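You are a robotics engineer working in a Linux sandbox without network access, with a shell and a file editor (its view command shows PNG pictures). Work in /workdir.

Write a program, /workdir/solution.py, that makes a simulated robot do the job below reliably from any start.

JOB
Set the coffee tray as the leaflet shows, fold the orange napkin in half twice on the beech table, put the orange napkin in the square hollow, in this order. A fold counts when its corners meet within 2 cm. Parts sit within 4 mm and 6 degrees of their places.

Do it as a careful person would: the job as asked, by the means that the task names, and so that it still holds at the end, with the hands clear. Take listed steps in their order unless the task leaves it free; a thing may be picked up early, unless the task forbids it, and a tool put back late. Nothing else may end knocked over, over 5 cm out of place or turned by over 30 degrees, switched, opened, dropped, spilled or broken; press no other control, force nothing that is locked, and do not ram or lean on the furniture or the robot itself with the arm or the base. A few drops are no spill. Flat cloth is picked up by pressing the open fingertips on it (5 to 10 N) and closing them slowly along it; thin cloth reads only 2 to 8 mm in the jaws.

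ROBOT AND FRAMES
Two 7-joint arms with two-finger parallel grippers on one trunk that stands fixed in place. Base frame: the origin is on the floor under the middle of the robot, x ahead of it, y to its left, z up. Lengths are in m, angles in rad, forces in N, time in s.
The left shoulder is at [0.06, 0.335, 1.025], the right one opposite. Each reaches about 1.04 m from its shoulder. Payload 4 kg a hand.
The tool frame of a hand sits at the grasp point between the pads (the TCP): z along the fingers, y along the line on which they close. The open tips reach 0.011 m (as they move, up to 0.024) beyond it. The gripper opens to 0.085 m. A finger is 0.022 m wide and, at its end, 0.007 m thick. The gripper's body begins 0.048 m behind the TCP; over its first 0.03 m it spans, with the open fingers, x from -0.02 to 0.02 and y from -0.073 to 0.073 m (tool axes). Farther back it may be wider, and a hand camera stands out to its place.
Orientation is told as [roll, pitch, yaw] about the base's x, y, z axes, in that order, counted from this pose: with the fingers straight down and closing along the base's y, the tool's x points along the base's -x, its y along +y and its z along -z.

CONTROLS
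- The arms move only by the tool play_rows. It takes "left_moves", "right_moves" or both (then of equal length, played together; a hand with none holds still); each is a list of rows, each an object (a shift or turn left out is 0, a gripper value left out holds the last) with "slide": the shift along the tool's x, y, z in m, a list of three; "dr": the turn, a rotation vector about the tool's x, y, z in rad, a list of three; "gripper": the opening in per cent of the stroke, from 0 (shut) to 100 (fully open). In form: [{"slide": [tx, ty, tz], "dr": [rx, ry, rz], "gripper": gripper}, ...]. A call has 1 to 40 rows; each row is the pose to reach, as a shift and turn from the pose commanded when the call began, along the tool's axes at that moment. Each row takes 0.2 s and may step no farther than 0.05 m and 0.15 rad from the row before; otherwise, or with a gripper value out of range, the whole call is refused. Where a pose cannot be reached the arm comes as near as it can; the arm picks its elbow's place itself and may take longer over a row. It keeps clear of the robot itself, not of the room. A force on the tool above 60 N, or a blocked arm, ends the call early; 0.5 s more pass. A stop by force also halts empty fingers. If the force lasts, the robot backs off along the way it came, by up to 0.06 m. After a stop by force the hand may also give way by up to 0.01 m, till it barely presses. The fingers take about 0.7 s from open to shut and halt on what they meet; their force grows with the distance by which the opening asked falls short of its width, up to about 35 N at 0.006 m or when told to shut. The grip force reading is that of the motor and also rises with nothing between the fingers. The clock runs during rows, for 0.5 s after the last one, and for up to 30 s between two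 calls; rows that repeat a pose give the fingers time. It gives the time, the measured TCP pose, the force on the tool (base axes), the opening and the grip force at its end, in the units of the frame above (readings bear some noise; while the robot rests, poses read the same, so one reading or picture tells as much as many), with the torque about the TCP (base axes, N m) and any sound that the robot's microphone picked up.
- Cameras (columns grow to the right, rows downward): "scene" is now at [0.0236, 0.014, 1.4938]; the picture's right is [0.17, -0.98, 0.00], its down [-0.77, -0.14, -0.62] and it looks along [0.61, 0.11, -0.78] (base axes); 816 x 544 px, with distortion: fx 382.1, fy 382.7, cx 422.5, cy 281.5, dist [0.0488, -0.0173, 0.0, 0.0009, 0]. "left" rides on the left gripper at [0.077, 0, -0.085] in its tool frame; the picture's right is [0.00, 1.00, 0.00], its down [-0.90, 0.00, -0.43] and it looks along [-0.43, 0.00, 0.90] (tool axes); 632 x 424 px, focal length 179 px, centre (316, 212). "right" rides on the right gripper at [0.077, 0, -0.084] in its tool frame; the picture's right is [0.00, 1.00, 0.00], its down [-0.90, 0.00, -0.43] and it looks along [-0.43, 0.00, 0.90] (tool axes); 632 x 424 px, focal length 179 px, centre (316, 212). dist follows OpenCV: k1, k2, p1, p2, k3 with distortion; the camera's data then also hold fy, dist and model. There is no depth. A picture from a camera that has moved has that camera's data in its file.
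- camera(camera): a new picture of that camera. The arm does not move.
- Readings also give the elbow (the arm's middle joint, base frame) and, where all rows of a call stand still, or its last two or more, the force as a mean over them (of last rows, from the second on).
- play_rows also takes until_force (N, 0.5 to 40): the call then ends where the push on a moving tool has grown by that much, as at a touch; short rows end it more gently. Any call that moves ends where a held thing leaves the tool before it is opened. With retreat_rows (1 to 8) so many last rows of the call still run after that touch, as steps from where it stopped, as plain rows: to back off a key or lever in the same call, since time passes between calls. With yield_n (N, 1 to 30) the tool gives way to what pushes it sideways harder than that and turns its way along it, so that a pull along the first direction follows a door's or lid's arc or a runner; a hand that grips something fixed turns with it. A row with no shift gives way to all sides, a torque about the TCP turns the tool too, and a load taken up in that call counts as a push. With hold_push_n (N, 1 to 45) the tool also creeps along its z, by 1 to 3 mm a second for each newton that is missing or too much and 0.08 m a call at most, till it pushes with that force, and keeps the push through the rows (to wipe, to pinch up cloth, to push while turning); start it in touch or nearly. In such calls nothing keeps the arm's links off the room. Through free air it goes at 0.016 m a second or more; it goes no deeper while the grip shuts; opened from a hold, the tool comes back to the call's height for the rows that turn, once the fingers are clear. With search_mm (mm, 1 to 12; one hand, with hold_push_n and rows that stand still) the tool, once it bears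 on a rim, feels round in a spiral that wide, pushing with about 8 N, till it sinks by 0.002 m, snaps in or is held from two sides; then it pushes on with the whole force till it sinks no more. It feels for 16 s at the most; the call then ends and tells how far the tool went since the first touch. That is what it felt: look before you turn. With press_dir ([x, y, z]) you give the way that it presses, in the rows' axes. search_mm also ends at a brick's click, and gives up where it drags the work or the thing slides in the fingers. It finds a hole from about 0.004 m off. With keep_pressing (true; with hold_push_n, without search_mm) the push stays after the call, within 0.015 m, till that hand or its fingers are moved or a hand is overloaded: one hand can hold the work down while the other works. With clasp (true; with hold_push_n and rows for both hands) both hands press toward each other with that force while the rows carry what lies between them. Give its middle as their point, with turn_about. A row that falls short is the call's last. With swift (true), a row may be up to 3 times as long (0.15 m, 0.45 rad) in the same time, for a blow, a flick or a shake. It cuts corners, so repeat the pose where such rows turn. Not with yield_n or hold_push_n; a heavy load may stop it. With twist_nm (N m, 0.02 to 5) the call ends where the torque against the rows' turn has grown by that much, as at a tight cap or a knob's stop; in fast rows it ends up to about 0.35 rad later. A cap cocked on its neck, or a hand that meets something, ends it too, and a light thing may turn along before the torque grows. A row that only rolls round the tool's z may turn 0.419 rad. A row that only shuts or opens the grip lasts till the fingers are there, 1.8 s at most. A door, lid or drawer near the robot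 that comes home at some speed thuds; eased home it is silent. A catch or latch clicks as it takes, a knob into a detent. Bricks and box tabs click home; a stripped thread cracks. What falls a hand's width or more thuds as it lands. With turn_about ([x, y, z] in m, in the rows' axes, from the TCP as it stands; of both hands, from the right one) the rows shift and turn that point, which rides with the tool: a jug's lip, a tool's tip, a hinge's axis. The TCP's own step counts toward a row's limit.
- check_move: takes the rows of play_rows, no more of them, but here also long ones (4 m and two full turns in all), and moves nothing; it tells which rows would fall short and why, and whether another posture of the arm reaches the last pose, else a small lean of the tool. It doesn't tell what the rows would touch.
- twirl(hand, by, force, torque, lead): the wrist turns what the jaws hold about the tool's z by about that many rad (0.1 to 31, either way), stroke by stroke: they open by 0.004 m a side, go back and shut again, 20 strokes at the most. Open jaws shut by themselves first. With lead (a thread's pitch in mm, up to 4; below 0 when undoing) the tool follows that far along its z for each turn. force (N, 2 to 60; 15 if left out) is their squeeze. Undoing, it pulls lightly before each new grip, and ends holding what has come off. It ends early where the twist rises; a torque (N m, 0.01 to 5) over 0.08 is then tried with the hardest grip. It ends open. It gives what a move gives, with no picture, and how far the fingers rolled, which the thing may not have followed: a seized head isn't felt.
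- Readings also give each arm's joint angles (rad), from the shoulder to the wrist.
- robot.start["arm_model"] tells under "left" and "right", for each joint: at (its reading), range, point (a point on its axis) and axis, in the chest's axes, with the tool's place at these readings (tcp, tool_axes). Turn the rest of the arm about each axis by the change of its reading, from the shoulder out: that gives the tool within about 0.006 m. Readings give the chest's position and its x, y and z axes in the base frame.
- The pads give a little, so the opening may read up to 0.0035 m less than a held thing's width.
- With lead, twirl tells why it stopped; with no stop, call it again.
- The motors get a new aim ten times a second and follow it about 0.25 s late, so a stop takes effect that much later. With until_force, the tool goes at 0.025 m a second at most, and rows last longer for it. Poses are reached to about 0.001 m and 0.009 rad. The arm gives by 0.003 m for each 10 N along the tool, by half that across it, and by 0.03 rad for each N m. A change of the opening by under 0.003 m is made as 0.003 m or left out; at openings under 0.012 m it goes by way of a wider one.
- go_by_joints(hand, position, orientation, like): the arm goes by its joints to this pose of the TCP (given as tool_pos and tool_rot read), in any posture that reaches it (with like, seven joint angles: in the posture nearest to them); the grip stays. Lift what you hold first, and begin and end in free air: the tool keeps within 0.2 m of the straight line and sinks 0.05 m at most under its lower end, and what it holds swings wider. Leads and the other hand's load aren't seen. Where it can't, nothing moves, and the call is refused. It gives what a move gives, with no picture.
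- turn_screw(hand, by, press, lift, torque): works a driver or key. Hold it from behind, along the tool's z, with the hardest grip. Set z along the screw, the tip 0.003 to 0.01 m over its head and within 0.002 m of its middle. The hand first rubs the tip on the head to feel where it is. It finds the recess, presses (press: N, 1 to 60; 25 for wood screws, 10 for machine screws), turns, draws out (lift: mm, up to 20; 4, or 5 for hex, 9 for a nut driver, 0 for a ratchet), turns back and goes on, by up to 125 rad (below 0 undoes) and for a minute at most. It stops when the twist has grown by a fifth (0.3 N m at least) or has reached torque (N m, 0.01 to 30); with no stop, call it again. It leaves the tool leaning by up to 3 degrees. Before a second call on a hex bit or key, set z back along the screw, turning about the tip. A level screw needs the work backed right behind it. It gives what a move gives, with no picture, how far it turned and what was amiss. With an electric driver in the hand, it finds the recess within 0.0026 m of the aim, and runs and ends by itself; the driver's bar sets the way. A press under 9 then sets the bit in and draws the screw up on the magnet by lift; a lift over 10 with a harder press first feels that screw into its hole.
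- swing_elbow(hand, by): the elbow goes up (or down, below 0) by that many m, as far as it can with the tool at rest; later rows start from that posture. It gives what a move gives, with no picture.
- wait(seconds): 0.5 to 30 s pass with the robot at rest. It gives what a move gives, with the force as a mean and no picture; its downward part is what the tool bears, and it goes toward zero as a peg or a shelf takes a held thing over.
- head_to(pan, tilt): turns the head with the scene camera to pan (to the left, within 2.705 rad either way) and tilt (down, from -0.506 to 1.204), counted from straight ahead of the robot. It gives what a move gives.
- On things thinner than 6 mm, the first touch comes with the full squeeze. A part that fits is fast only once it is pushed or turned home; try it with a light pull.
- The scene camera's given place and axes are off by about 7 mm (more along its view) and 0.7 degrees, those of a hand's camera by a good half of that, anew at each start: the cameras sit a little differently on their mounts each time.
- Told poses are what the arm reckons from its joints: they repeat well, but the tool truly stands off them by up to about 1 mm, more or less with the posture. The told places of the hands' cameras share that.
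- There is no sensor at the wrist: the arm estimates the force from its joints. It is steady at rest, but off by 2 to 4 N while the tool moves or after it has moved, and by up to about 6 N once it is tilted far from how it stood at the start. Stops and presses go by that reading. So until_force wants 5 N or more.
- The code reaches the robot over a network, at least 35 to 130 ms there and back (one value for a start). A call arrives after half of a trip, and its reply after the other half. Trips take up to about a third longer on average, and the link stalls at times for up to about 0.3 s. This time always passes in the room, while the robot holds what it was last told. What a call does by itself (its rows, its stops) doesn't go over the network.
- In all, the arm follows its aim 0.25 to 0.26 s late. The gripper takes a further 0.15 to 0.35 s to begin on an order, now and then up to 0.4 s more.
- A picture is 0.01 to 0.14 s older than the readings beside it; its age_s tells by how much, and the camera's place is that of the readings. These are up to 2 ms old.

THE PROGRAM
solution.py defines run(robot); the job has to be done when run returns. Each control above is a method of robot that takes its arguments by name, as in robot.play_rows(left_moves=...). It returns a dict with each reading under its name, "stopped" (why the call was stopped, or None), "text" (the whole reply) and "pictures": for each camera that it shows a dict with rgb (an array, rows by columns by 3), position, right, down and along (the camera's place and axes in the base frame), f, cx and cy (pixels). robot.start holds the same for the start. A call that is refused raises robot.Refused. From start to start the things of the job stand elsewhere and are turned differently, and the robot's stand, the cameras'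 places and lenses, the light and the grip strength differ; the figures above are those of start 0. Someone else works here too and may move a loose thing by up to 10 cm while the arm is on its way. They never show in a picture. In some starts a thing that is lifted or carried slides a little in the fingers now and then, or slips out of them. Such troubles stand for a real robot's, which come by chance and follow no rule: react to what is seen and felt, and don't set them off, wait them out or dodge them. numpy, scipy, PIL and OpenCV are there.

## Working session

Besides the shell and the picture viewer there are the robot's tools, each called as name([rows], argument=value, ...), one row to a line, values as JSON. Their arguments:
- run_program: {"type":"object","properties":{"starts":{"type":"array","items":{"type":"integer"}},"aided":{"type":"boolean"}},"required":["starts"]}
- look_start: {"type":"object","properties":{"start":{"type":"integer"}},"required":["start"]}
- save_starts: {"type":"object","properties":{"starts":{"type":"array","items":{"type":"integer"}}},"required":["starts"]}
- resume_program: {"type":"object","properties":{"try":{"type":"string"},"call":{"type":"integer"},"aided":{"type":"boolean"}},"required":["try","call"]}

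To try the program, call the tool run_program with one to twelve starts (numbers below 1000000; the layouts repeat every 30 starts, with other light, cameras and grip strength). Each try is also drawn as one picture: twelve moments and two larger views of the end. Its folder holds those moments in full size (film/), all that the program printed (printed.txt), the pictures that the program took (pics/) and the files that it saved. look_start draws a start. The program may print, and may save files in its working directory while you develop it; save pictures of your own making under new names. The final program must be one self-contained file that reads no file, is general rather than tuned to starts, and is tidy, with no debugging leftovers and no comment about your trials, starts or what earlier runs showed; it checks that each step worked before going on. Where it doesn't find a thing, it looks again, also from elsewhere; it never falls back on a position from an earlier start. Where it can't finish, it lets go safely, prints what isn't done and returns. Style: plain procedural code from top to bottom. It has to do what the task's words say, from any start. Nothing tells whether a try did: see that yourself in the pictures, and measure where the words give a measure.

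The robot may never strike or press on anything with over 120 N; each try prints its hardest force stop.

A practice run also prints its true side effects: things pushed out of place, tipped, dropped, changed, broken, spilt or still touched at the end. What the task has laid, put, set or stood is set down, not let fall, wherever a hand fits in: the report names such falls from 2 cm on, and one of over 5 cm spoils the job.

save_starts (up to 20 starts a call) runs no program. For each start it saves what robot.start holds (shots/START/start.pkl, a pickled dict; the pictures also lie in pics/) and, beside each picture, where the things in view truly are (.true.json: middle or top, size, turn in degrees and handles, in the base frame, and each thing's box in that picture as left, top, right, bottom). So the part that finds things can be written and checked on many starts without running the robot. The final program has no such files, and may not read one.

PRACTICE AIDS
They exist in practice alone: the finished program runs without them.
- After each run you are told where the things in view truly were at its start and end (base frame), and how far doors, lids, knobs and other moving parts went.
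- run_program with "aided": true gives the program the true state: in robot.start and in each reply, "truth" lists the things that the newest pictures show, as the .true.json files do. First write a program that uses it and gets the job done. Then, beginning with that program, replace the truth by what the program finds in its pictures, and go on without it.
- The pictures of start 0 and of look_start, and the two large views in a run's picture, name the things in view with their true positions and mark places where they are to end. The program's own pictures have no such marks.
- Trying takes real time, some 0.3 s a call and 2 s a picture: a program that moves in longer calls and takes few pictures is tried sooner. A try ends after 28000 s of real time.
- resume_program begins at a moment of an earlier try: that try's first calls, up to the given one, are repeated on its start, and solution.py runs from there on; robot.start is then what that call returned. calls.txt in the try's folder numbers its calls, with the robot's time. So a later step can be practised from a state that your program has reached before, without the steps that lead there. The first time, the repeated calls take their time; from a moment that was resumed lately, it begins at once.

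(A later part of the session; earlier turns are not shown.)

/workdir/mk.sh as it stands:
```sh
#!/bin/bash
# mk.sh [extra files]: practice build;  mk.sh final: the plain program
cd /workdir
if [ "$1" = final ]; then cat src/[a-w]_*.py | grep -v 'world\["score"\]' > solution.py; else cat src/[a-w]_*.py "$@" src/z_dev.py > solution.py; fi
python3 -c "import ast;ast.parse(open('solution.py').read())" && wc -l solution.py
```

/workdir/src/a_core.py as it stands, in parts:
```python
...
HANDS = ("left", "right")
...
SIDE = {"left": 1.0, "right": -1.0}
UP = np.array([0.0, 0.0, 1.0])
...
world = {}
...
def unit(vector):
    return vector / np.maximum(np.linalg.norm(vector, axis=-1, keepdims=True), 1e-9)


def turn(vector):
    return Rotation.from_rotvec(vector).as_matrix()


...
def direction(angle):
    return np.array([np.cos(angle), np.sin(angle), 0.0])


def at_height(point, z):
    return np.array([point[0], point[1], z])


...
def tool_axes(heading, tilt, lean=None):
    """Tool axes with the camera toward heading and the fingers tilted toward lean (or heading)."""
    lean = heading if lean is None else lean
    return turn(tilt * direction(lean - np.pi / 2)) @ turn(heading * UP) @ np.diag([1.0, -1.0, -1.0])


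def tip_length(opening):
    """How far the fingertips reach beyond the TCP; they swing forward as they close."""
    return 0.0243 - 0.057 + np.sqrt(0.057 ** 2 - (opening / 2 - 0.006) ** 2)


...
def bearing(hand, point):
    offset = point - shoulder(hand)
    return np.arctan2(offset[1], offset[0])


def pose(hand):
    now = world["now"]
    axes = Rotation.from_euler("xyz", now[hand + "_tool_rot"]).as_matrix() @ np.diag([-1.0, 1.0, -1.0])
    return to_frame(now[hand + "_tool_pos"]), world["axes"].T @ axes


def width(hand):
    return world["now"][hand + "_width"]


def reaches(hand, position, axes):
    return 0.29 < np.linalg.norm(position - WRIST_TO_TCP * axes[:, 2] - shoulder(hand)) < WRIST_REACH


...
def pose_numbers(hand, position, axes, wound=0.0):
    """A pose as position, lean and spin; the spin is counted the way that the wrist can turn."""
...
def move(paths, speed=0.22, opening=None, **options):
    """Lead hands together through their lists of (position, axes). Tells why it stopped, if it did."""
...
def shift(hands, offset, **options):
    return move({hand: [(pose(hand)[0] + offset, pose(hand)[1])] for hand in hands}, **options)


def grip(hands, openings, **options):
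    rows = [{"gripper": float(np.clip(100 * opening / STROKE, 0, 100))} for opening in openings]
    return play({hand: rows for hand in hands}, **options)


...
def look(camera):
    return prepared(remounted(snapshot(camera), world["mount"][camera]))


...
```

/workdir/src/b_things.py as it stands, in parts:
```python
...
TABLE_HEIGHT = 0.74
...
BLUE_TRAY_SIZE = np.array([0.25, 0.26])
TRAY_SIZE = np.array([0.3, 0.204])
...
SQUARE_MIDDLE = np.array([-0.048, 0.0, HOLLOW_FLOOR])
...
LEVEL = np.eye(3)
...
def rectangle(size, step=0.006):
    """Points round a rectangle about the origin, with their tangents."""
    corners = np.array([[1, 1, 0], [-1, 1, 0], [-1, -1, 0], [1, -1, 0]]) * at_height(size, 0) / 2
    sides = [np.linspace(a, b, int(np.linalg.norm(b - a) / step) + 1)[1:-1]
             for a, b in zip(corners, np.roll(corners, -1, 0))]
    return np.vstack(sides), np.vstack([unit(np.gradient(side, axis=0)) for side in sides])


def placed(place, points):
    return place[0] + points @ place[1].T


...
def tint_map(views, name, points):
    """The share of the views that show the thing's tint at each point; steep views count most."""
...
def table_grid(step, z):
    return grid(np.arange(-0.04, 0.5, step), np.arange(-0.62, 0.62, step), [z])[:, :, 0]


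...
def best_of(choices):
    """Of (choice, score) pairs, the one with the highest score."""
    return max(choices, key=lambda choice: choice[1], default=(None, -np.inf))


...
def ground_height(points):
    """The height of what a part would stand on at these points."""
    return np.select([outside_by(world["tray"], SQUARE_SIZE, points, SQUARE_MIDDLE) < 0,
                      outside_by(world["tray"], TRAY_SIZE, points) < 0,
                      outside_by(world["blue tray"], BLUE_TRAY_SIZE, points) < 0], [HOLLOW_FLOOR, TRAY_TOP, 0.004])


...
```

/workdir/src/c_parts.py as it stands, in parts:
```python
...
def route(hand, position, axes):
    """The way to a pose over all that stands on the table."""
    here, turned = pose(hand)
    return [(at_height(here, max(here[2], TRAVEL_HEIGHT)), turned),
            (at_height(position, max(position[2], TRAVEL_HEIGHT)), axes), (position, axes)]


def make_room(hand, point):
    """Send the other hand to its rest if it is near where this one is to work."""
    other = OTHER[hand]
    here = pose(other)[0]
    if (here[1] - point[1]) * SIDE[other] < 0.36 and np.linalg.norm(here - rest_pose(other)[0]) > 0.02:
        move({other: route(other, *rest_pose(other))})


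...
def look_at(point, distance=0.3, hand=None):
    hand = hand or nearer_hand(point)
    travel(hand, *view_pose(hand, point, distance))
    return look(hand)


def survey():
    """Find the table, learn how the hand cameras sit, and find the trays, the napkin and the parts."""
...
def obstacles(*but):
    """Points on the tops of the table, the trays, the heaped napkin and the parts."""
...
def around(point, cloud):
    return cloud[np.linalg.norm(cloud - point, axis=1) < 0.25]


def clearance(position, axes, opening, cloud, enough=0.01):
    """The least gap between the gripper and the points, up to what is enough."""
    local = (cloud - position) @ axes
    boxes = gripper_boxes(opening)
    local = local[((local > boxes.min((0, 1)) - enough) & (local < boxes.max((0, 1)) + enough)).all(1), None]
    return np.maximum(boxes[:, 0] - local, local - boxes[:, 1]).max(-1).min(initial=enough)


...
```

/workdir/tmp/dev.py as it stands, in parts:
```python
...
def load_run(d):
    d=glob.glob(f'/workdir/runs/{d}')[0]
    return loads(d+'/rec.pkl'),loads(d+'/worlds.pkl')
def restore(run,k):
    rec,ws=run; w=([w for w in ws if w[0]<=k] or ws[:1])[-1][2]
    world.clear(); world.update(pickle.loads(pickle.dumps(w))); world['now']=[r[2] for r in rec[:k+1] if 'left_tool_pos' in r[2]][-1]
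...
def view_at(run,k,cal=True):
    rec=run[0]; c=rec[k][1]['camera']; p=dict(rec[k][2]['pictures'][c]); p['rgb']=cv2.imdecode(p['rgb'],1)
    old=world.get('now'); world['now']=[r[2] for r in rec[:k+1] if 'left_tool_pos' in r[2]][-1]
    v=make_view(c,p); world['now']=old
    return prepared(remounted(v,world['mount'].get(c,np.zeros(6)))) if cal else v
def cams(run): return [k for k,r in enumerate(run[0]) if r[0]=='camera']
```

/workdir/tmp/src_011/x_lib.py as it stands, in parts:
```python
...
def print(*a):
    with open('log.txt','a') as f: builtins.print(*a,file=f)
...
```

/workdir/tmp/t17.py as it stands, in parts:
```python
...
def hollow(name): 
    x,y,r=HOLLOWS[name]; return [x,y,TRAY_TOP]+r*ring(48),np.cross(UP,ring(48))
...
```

View /workdir/tmp/a.jpg

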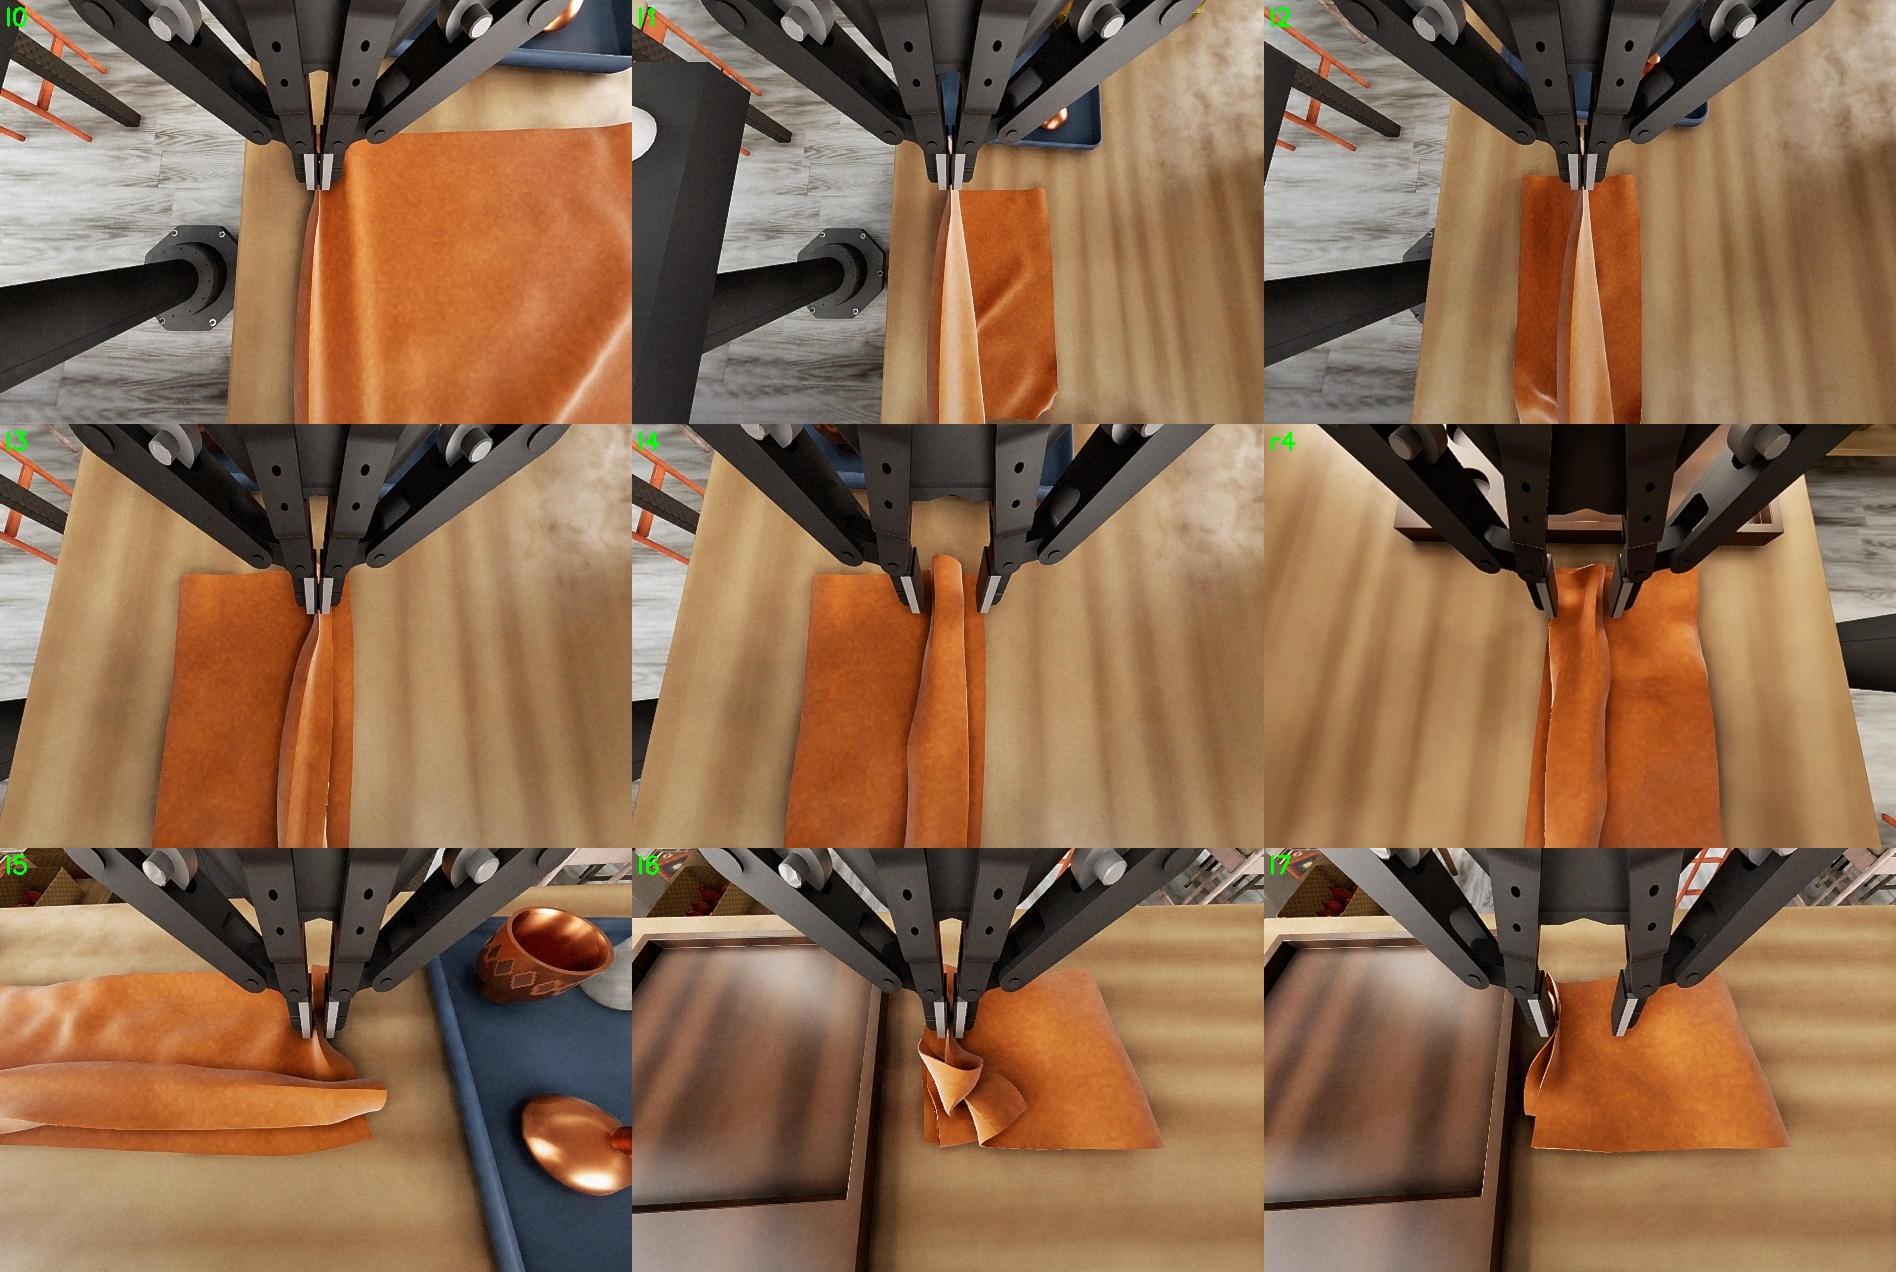

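```bash
cd /workdir && cat > src/d_napkin.py <<'E'


# ---------------------------------------------------------------- the napkin

NAPKIN_SIDE = 0.29
PINCH_OPENING = 0.04
AHEAD, LEFTWARD = LEVEL[:2]
INWARD = {"left": -np.pi / 2, "right": np.pi / 2}


def heading_of(vector):
    return np.arctan2(vector[1], vector[0])


def in_lane(x, y, z):
    """A point with its y counted from the middle of the free lane between the trays."""
    left = placed(world["blue tray"], rectangle(BLUE_TRAY_SIZE)[0])[:, 1].min()
    right = placed(world["tray"], rectangle(TRAY_SIZE)[0])[:, 1].max()
    return np.array([x, y + (left + right) / 2 + 0.01, z])


def tip_pose(hand, tip, heading, tilt=0.3):
    """The pose that has the shut fingertips at this point, leaning as much more as the reach needs."""
    hinge = direction(bearing(hand, tip) - np.pi / 2)
    for angle in sorted(np.arange(-20, 45) * 0.03, key=abs):
        axes = turn(angle * hinge) @ tool_axes(heading, tilt)
        position = tip - tip_length(0.0) * axes[:, 2] + 0.011 * abs(axes[2, 0]) * UP
        if reaches(hand, position, axes):
            break
    return position, axes


def lead(ways, speed=0.15, headings=INWARD):
    """Lead the fingertips through their lists of points. Tells whether they all still hold cloth."""
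    move({hand: [tip_pose(hand, tip, headings[hand]) for tip in ways[hand]] for hand in ways}, speed)
    return all(width(hand) > 0.0006 for hand in ways)


def hover(hands):
    """Raise these hands to where their cameras see the whole lane."""
    move({hand: route(hand, *tip_pose(hand, in_lane(0.15, 0.19 * SIDE[hand], 0.19), INWARD[hand], 0.35))
          for hand in hands}, opening=PINCH_OPENING)
    return [look(hand) for hand in hands]


def napkin_outline(views, z=0.003):
    """The outline of the largest orange patch, as it would lie at this height."""
    points = table_grid(0.0015, z)
    mask = (tint_map(views, "napkin", points) > 0.5).astype(np.uint8)
    mask = cv2.morphologyEx(mask, cv2.MORPH_OPEN, np.ones((2, 2)))
    mask = cv2.morphologyEx(mask, cv2.MORPH_CLOSE, cv2.getStructuringElement(cv2.MORPH_ELLIPSE, (11, 11)))
    contours = cv2.findContours(mask, cv2.RETR_EXTERNAL, cv2.CHAIN_APPROX_NONE)[0]
    columns, rows = max(contours, key=cv2.contourArea, default=np.zeros((1, 1, 2), int))[:, 0].T
    return points[rows, columns] * [1, 1, 0]


def area_share(outline):
    return cv2.contourArea(outline[:, :2].astype(np.float32)) / NAPKIN_SIDE ** 2


def corner_of(outline, toward):
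    """The outline's farthest point in a direction, the way from it into the cloth, and its angle."""
    outline = np.roll(outline, -(outline @ toward).argmax(), 0)
    sides = unit(outline[np.linalg.norm(outline - outline[0], axis=1) > 0.035][[0, -1]] - outline[0])
    return outline[0], unit(sides.sum(0) - 0.05 * unit(toward)), np.arccos(sides[0] @ sides[1])


def pinch_pose(hand, spot, heading):
    """A pose with both fingertips level on the spot, as near to this heading as reach and room allow."""
    cloud, choices = around(spot, obstacles()), []
    cloud = cloud[cloud[:, 2] > spot[2] + 0.001]
    for twist, tilt in itertools.product(np.arange(-1.5, 1.6, 0.1), np.arange(0.0, 0.75, 0.1)):
        axes = tool_axes(heading + twist, tilt)
        position = spot - tip_length(0.0) * axes[:, 2] + (0.003 + 0.011 * abs(axes[2, 0])) * UP
        if reaches(hand, position, axes) and reaches(hand, position + 0.07 * UP, axes):
            room = clearance(position, axes, PINCH_OPENING, cloud, 0.005)
            choices.append(((position, axes), 600 * room - abs(twist) - 8 * (tilt - 0.3) ** 2))
    return best_of(choices)[0]


def pinch(spots, headings):
    """Press the open fingertips on the cloth, shut them slowly and lift a little. Tells whether all hold cloth."""
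    poses = {hand: pinch_pose(hand, at_height(spots[hand], ground_height(spots[hand])), headings[hand]) for hand in spots}
    if None in poses.values():
        return False
    move({hand: [(position + 0.07 * UP, axes)] * 2 + [(position, axes)] for hand, (position, axes) in poses.items()},
         speed=0.15, opening=PINCH_OPENING)
    grip(spots, PINCH_OPENING * np.array([1, 1, 1, 0.8, 0.6, 0.4, 0.2, 0]), hold_push_n=7)
    shift(spots, 0.025 * UP, speed=0.08)
    return all(width(hand) > 0.0006 for hand in spots)


def release(hands):
    grip(hands, [PINCH_OPENING / 2, PINCH_OPENING])
    shift(hands, 0.06 * UP)


def lay_out(span, last_height):
    """Let the napkin hang from both hands, then lay it down away from the robot so that its lower edge trails."""
    way = [(0.0, 0.3), (0.0, 0.285), (0.1, 0.225), (0.325 - last_height, last_height)]
    return lead({hand: [at_height(pose(hand)[0], 0.15)] + [in_lane(x, span / 2 * SIDE[hand], z) for x, z in way]
                 for hand in HANDS})


def pinch_tip(hand, toward):
    """Pinch the tip of the cloth that points farthest in a direction."""
    for inset in (0.02, 0.026, 0.035):
        tip, inward, _ = corner_of(napkin_outline(hover([hand])), toward)
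        if pinch({hand: tip + inset * inward}, {hand: INWARD[hand] * 0.7}):
            return True
        release([hand])
    return False


def spread(outline):
    """Open the napkin out. Whatever hangs lowest is a corner, and it trails when the cloth is laid down."""
    middle = outline.mean(0)
    if not pinch({"left": middle + 0.45 * (corner_of(outline, LEFTWARD - 2 * AHEAD)[0] - middle)}, {"left": -0.4}):
        return False
    way = [at_height(pose("left")[0], 0.3), in_lane(0.12, -0.19, 0.42), in_lane(0.1, 0.24, 0.035)]
    if not lead({"left": way}, headings={"left": -0.7}) or not pinch_tip("right", -LEFTWARD):
        return False
    span = np.linalg.norm(pose("left")[0] - pose("right")[0]) - 0.015
    if not lay_out(min(span, 0.32), 0.02):
        return False
    release(["left"])
    return pinch_tip("left", -AHEAD) and lay_out(0.25, 0.01)


def near_corners(outline):
    """The two corners toward the robot, if they lie flat with a whole edge between them."""
    corners = {hand: corner_of(outline, SIDE[hand] * LEFTWARD - AHEAD) for hand in HANDS}
    edge = np.linalg.norm(corners["left"][0] - corners["right"][0])
    world["score"] = edge, [c[2] for c in corners.values()], area_share(outline)
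    if abs(edge - NAPKIN_SIDE + 0.005) < 0.02 and all(1.25 < angle < 1.9 for _, _, angle in corners.values()):
        return {hand: corners[hand][0] for hand in HANDS}


def along_edge(corners, depth, inset):
    """For each hand: a point so far from the near edge and from its side, and the heading along that edge."""
    across = unit(corners["left"] - corners["right"])
    return ({hand: corners[hand] + depth * np.cross(across, UP) - inset * SIDE[hand] * across for hand in HANDS},
            {hand: heading_of(-SIDE[hand] * across) for hand in HANDS})


def fold_once(corners):
    """Lift the napkin by its near corners, lay half of it down and bring them back onto the other two."""
    spots, headings = along_edge(corners, 0.012, 0.02)
    span = np.linalg.norm(spots["left"] - spots["right"])
    if not pinch(spots, headings):
        return False
    for _ in range(3):
        if not lay_out(span, 0.08):
            return False
        corners = near_corners(napkin_outline([look(hand) for hand in HANDS]))
        if corners:
            inset = (np.linalg.norm(corners["left"] - corners["right"]) - span) / 2
            stations = [(along_edge(corners, depth, inset), z) for depth, z in ((0.1, 0.04), (0.03, 0.018), (0.03, 0.007))]
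            return lead({hand: [spots[hand] + z * UP for (spots, _), z in stations] for hand in HANDS}, 0.08,
                        stations[0][0][1])
    return False


def sides_of(outline):
    """The four corners of a folded napkin: near right, far right, far left, near left."""
    return np.array([corner_of(outline, direction(angle))[0] for angle in np.radians([-135, -45, 45, 135])])


def fold_again(outline):
    """Take both layers at the middle of the left edge over to the right edge."""
    corners = sides_of(outline)
    right, left = corners[:2].mean(0), corners[2:].mean(0)
    along = unit(right - left)
    hand = "right"
    headings = {hand: heading_of(along) + np.pi / 2}
    make_room(hand, left)
    if not pinch({hand: left + 0.014 * along}, headings):
        return False
    look(hand)
    way = [left + 0.07 * along + 0.06 * UP, (left + right) / 2 + 0.075 * UP]
    lead({hand: way}, 0.08, headings)
    look(hand)
    way = [right - 0.08 * along + 0.05 * UP, right - 0.03 * along + 0.022 * UP, right - 0.03 * along + 0.012 * UP]
    if not lead({hand: way}, 0.08, headings):
        return False
    look(hand)
    grip([hand], [PINCH_OPENING / 2, PINCH_OPENING])
    look(hand)
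    shift([hand], 0.05 * along + 0.004 * UP, speed=0.06)
    return True


def put_napkin(outline):
    """Take all layers at the open right edge and draw the napkin over the rim into the square hollow."""
    corners = sides_of(outline)
    right, left = corners[:2].mean(0), corners[2:].mean(0)
    along, hand = unit(right - left), "right"
    make_room(hand, left)
    if not pinch({hand: right - 0.022 * along}, {hand: heading_of(along) + np.pi / 2}):
        return False
    look(hand)
    end = np.linalg.norm(right - left) / 2 - 0.035
    way = placed(world["tray"], SQUARE_MIDDLE + [[0, 0.13, 0.04], [0, 0, 0.04], [0, -end, 0.025], [0, -end, 0.006]])
    done = lead({hand: way}, 0.08, {hand: heading_of(world["tray"][1][:, 0])})
    look(hand)
    return done
E
cat > src/x7.py <<'E'


TRACE = 'spread pinch pinch_tip lay_out near_corners fold_once fold_again put_napkin'.split()
def run(robot):
    world.clear()
    world.update(robot=robot, now=robot.start, axes=LEVEL, origin=TABLE_HEIGHT * UP, set={}, heap=np.zeros((0, 3)))
    survey(); world['heap'] = np.zeros((0, 3))
    for _ in range(3):
        outline = napkin_outline(hover(HANDS))
        corners = near_corners(outline)
        if corners and area_share(outline) > 0.7: break
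        if _ == 2: return
        spread(outline); release(HANDS)
    ok = fold_once(corners); [look(h) for h in HANDS]; release(HANDS); outline = napkin_outline(hover(HANDS))
    if not ok: return
    ok = fold_again(outline); release(['right']); outline = napkin_outline(hover(HANDS))
    if not ok: return
    put_napkin(outline); release(['right']); look_at(world['tray'][0], 0.25)
E
./mk.sh src/x7.py
```

```text
1459 solution.py
```

```bash
cd /workdir && cat > tmp/t21.py <<'E'
exec(open('/workdir/tmp/dev.py').read())
for r in ('012_start16','011_start3','012_start0'):
    run=load_run(r); restore(run,29); world['heap']=np.zeros((0,3))
    ks=[k for k in cams(run) if 14<=k<20]
    V=[view_at(run,k) for k in ks]
    t=time.time(); o=napkin_outline(V); print(time.time()-t,len(o),area_share(o),corner_of(o,-AHEAD),near_corners(o),in_lane(0,0,0))
    for h in HANDS:
        t=time.time(); p=pinch_pose(h,in_lane(0.08,0.125*SIDE[h],0),INWARD[h]); print(h,time.time()-t,p[0],pose_numbers(h,*p)[3:])
        for x,z in ((0,0.3),(0.315,0.01),(0.15,0.19)):
            p=tip_pose(h,in_lane(x,0.125*SIDE[h],z),INWARD[h]); print('  ',reaches(h,*p),pose_numbers(h,*p))
    p=tip_pose('left',in_lane(0.12,-0.19,0.42),-0.7); print(reaches('left',*p),pose_numbers('left',*p))
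E
python3 tmp/t21.py
```

```text
0.10414576530456543 368 0.16854934752502637 (array([0.0575, 0.019 , 0.    ]), array([0.8819, 0.4715, 0.    ]), np.float64(1.9513027039072437)) None [0.     0.0155 0.    ]
left 0.03138852119445801 [0.08   0.1475 0.0292] [-0.3    -0.      0.     -1.5708]
   True [-0.      0.1475  0.3262 -0.3    -0.      0.     -1.5708]
   True [ 0.3136  0.1477  0.0361 -0.305  -0.058   0.     -1.5798]
   True [ 0.15    0.1475  0.2162 -0.3    -0.      0.     -1.5708]
right 0.023778915405273438 [ 0.08   -0.1166  0.0292] [ 0.3     0.     -0.      1.5708]
   True [ 0.     -0.1166  0.3262  0.3    -0.      0.      1.5708]
   True [ 0.3108 -0.1187  0.0359  0.3947 -0.1817  0.      1.5996]
   True [ 0.15   -0.1166  0.2162  0.3    -0.      0.      1.5708]
True [ 0.114  -0.1696  0.4463 -0.2104 -0.254   0.     -0.7004]
0.06760120391845703 384 0.1912633797579089 (array([ 0.104 , -0.0905,  0.    ]), array([0.7807, 0.6249, 0.    ]), np.float64(1.7429871413178293)) None [ 0.     -0.0007  0.    ]
left 0.01698017120361328 [0.0764 0.1329 0.0294] [-0.3684 -0.1558  0.     -1.1708]
   True [-0.0032  0.1324  0.326  -0.3474 -0.138   0.     -1.5925]
   False [ 0.2945  0.1359  0.0172 -0.6877 -1.2134  0.     -1.8047]
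   True [ 0.1405  0.1339  0.2139 -0.4253 -0.4186  0.     -1.6382]
right 0.017900943756103516 [ 0.08   -0.1328  0.0292] [ 0.3     0.     -0.      1.5708]
   True [ 0.     -0.1328  0.3262  0.3    -0.      0.      1.5708]
   True [ 0.315  -0.1328  0.0362  0.3    -0.      0.      1.5708]
   True [ 0.15   -0.1328  0.2162  0.3    -0.      0.      1.5708]
True [ 0.1026 -0.1781  0.4405 -0.6517 -0.8969  0.     -0.7148]Traceback (most recent call last):
  File "/workdir/tmp/t21.py", line 6, in <module>
    t=time.time(); o=napkin_outline(V); print(time.time()-t,len(o),area_share(o),corner_of(o,-AHEAD),near_corners(o),in_lane(0,0,0))
                                                                                                                     ~~~~~~~^^^^^^^
  File "/workdir/src/d_napkin.py", line 17, in in_lane
    left = placed(world["blue tray"], rectangle(BLUE_TRAY_SIZE)[0])[:, 1].min()
                  ~~~~~^^^^^^^^^^^^^
KeyError: 'blue tray'
```

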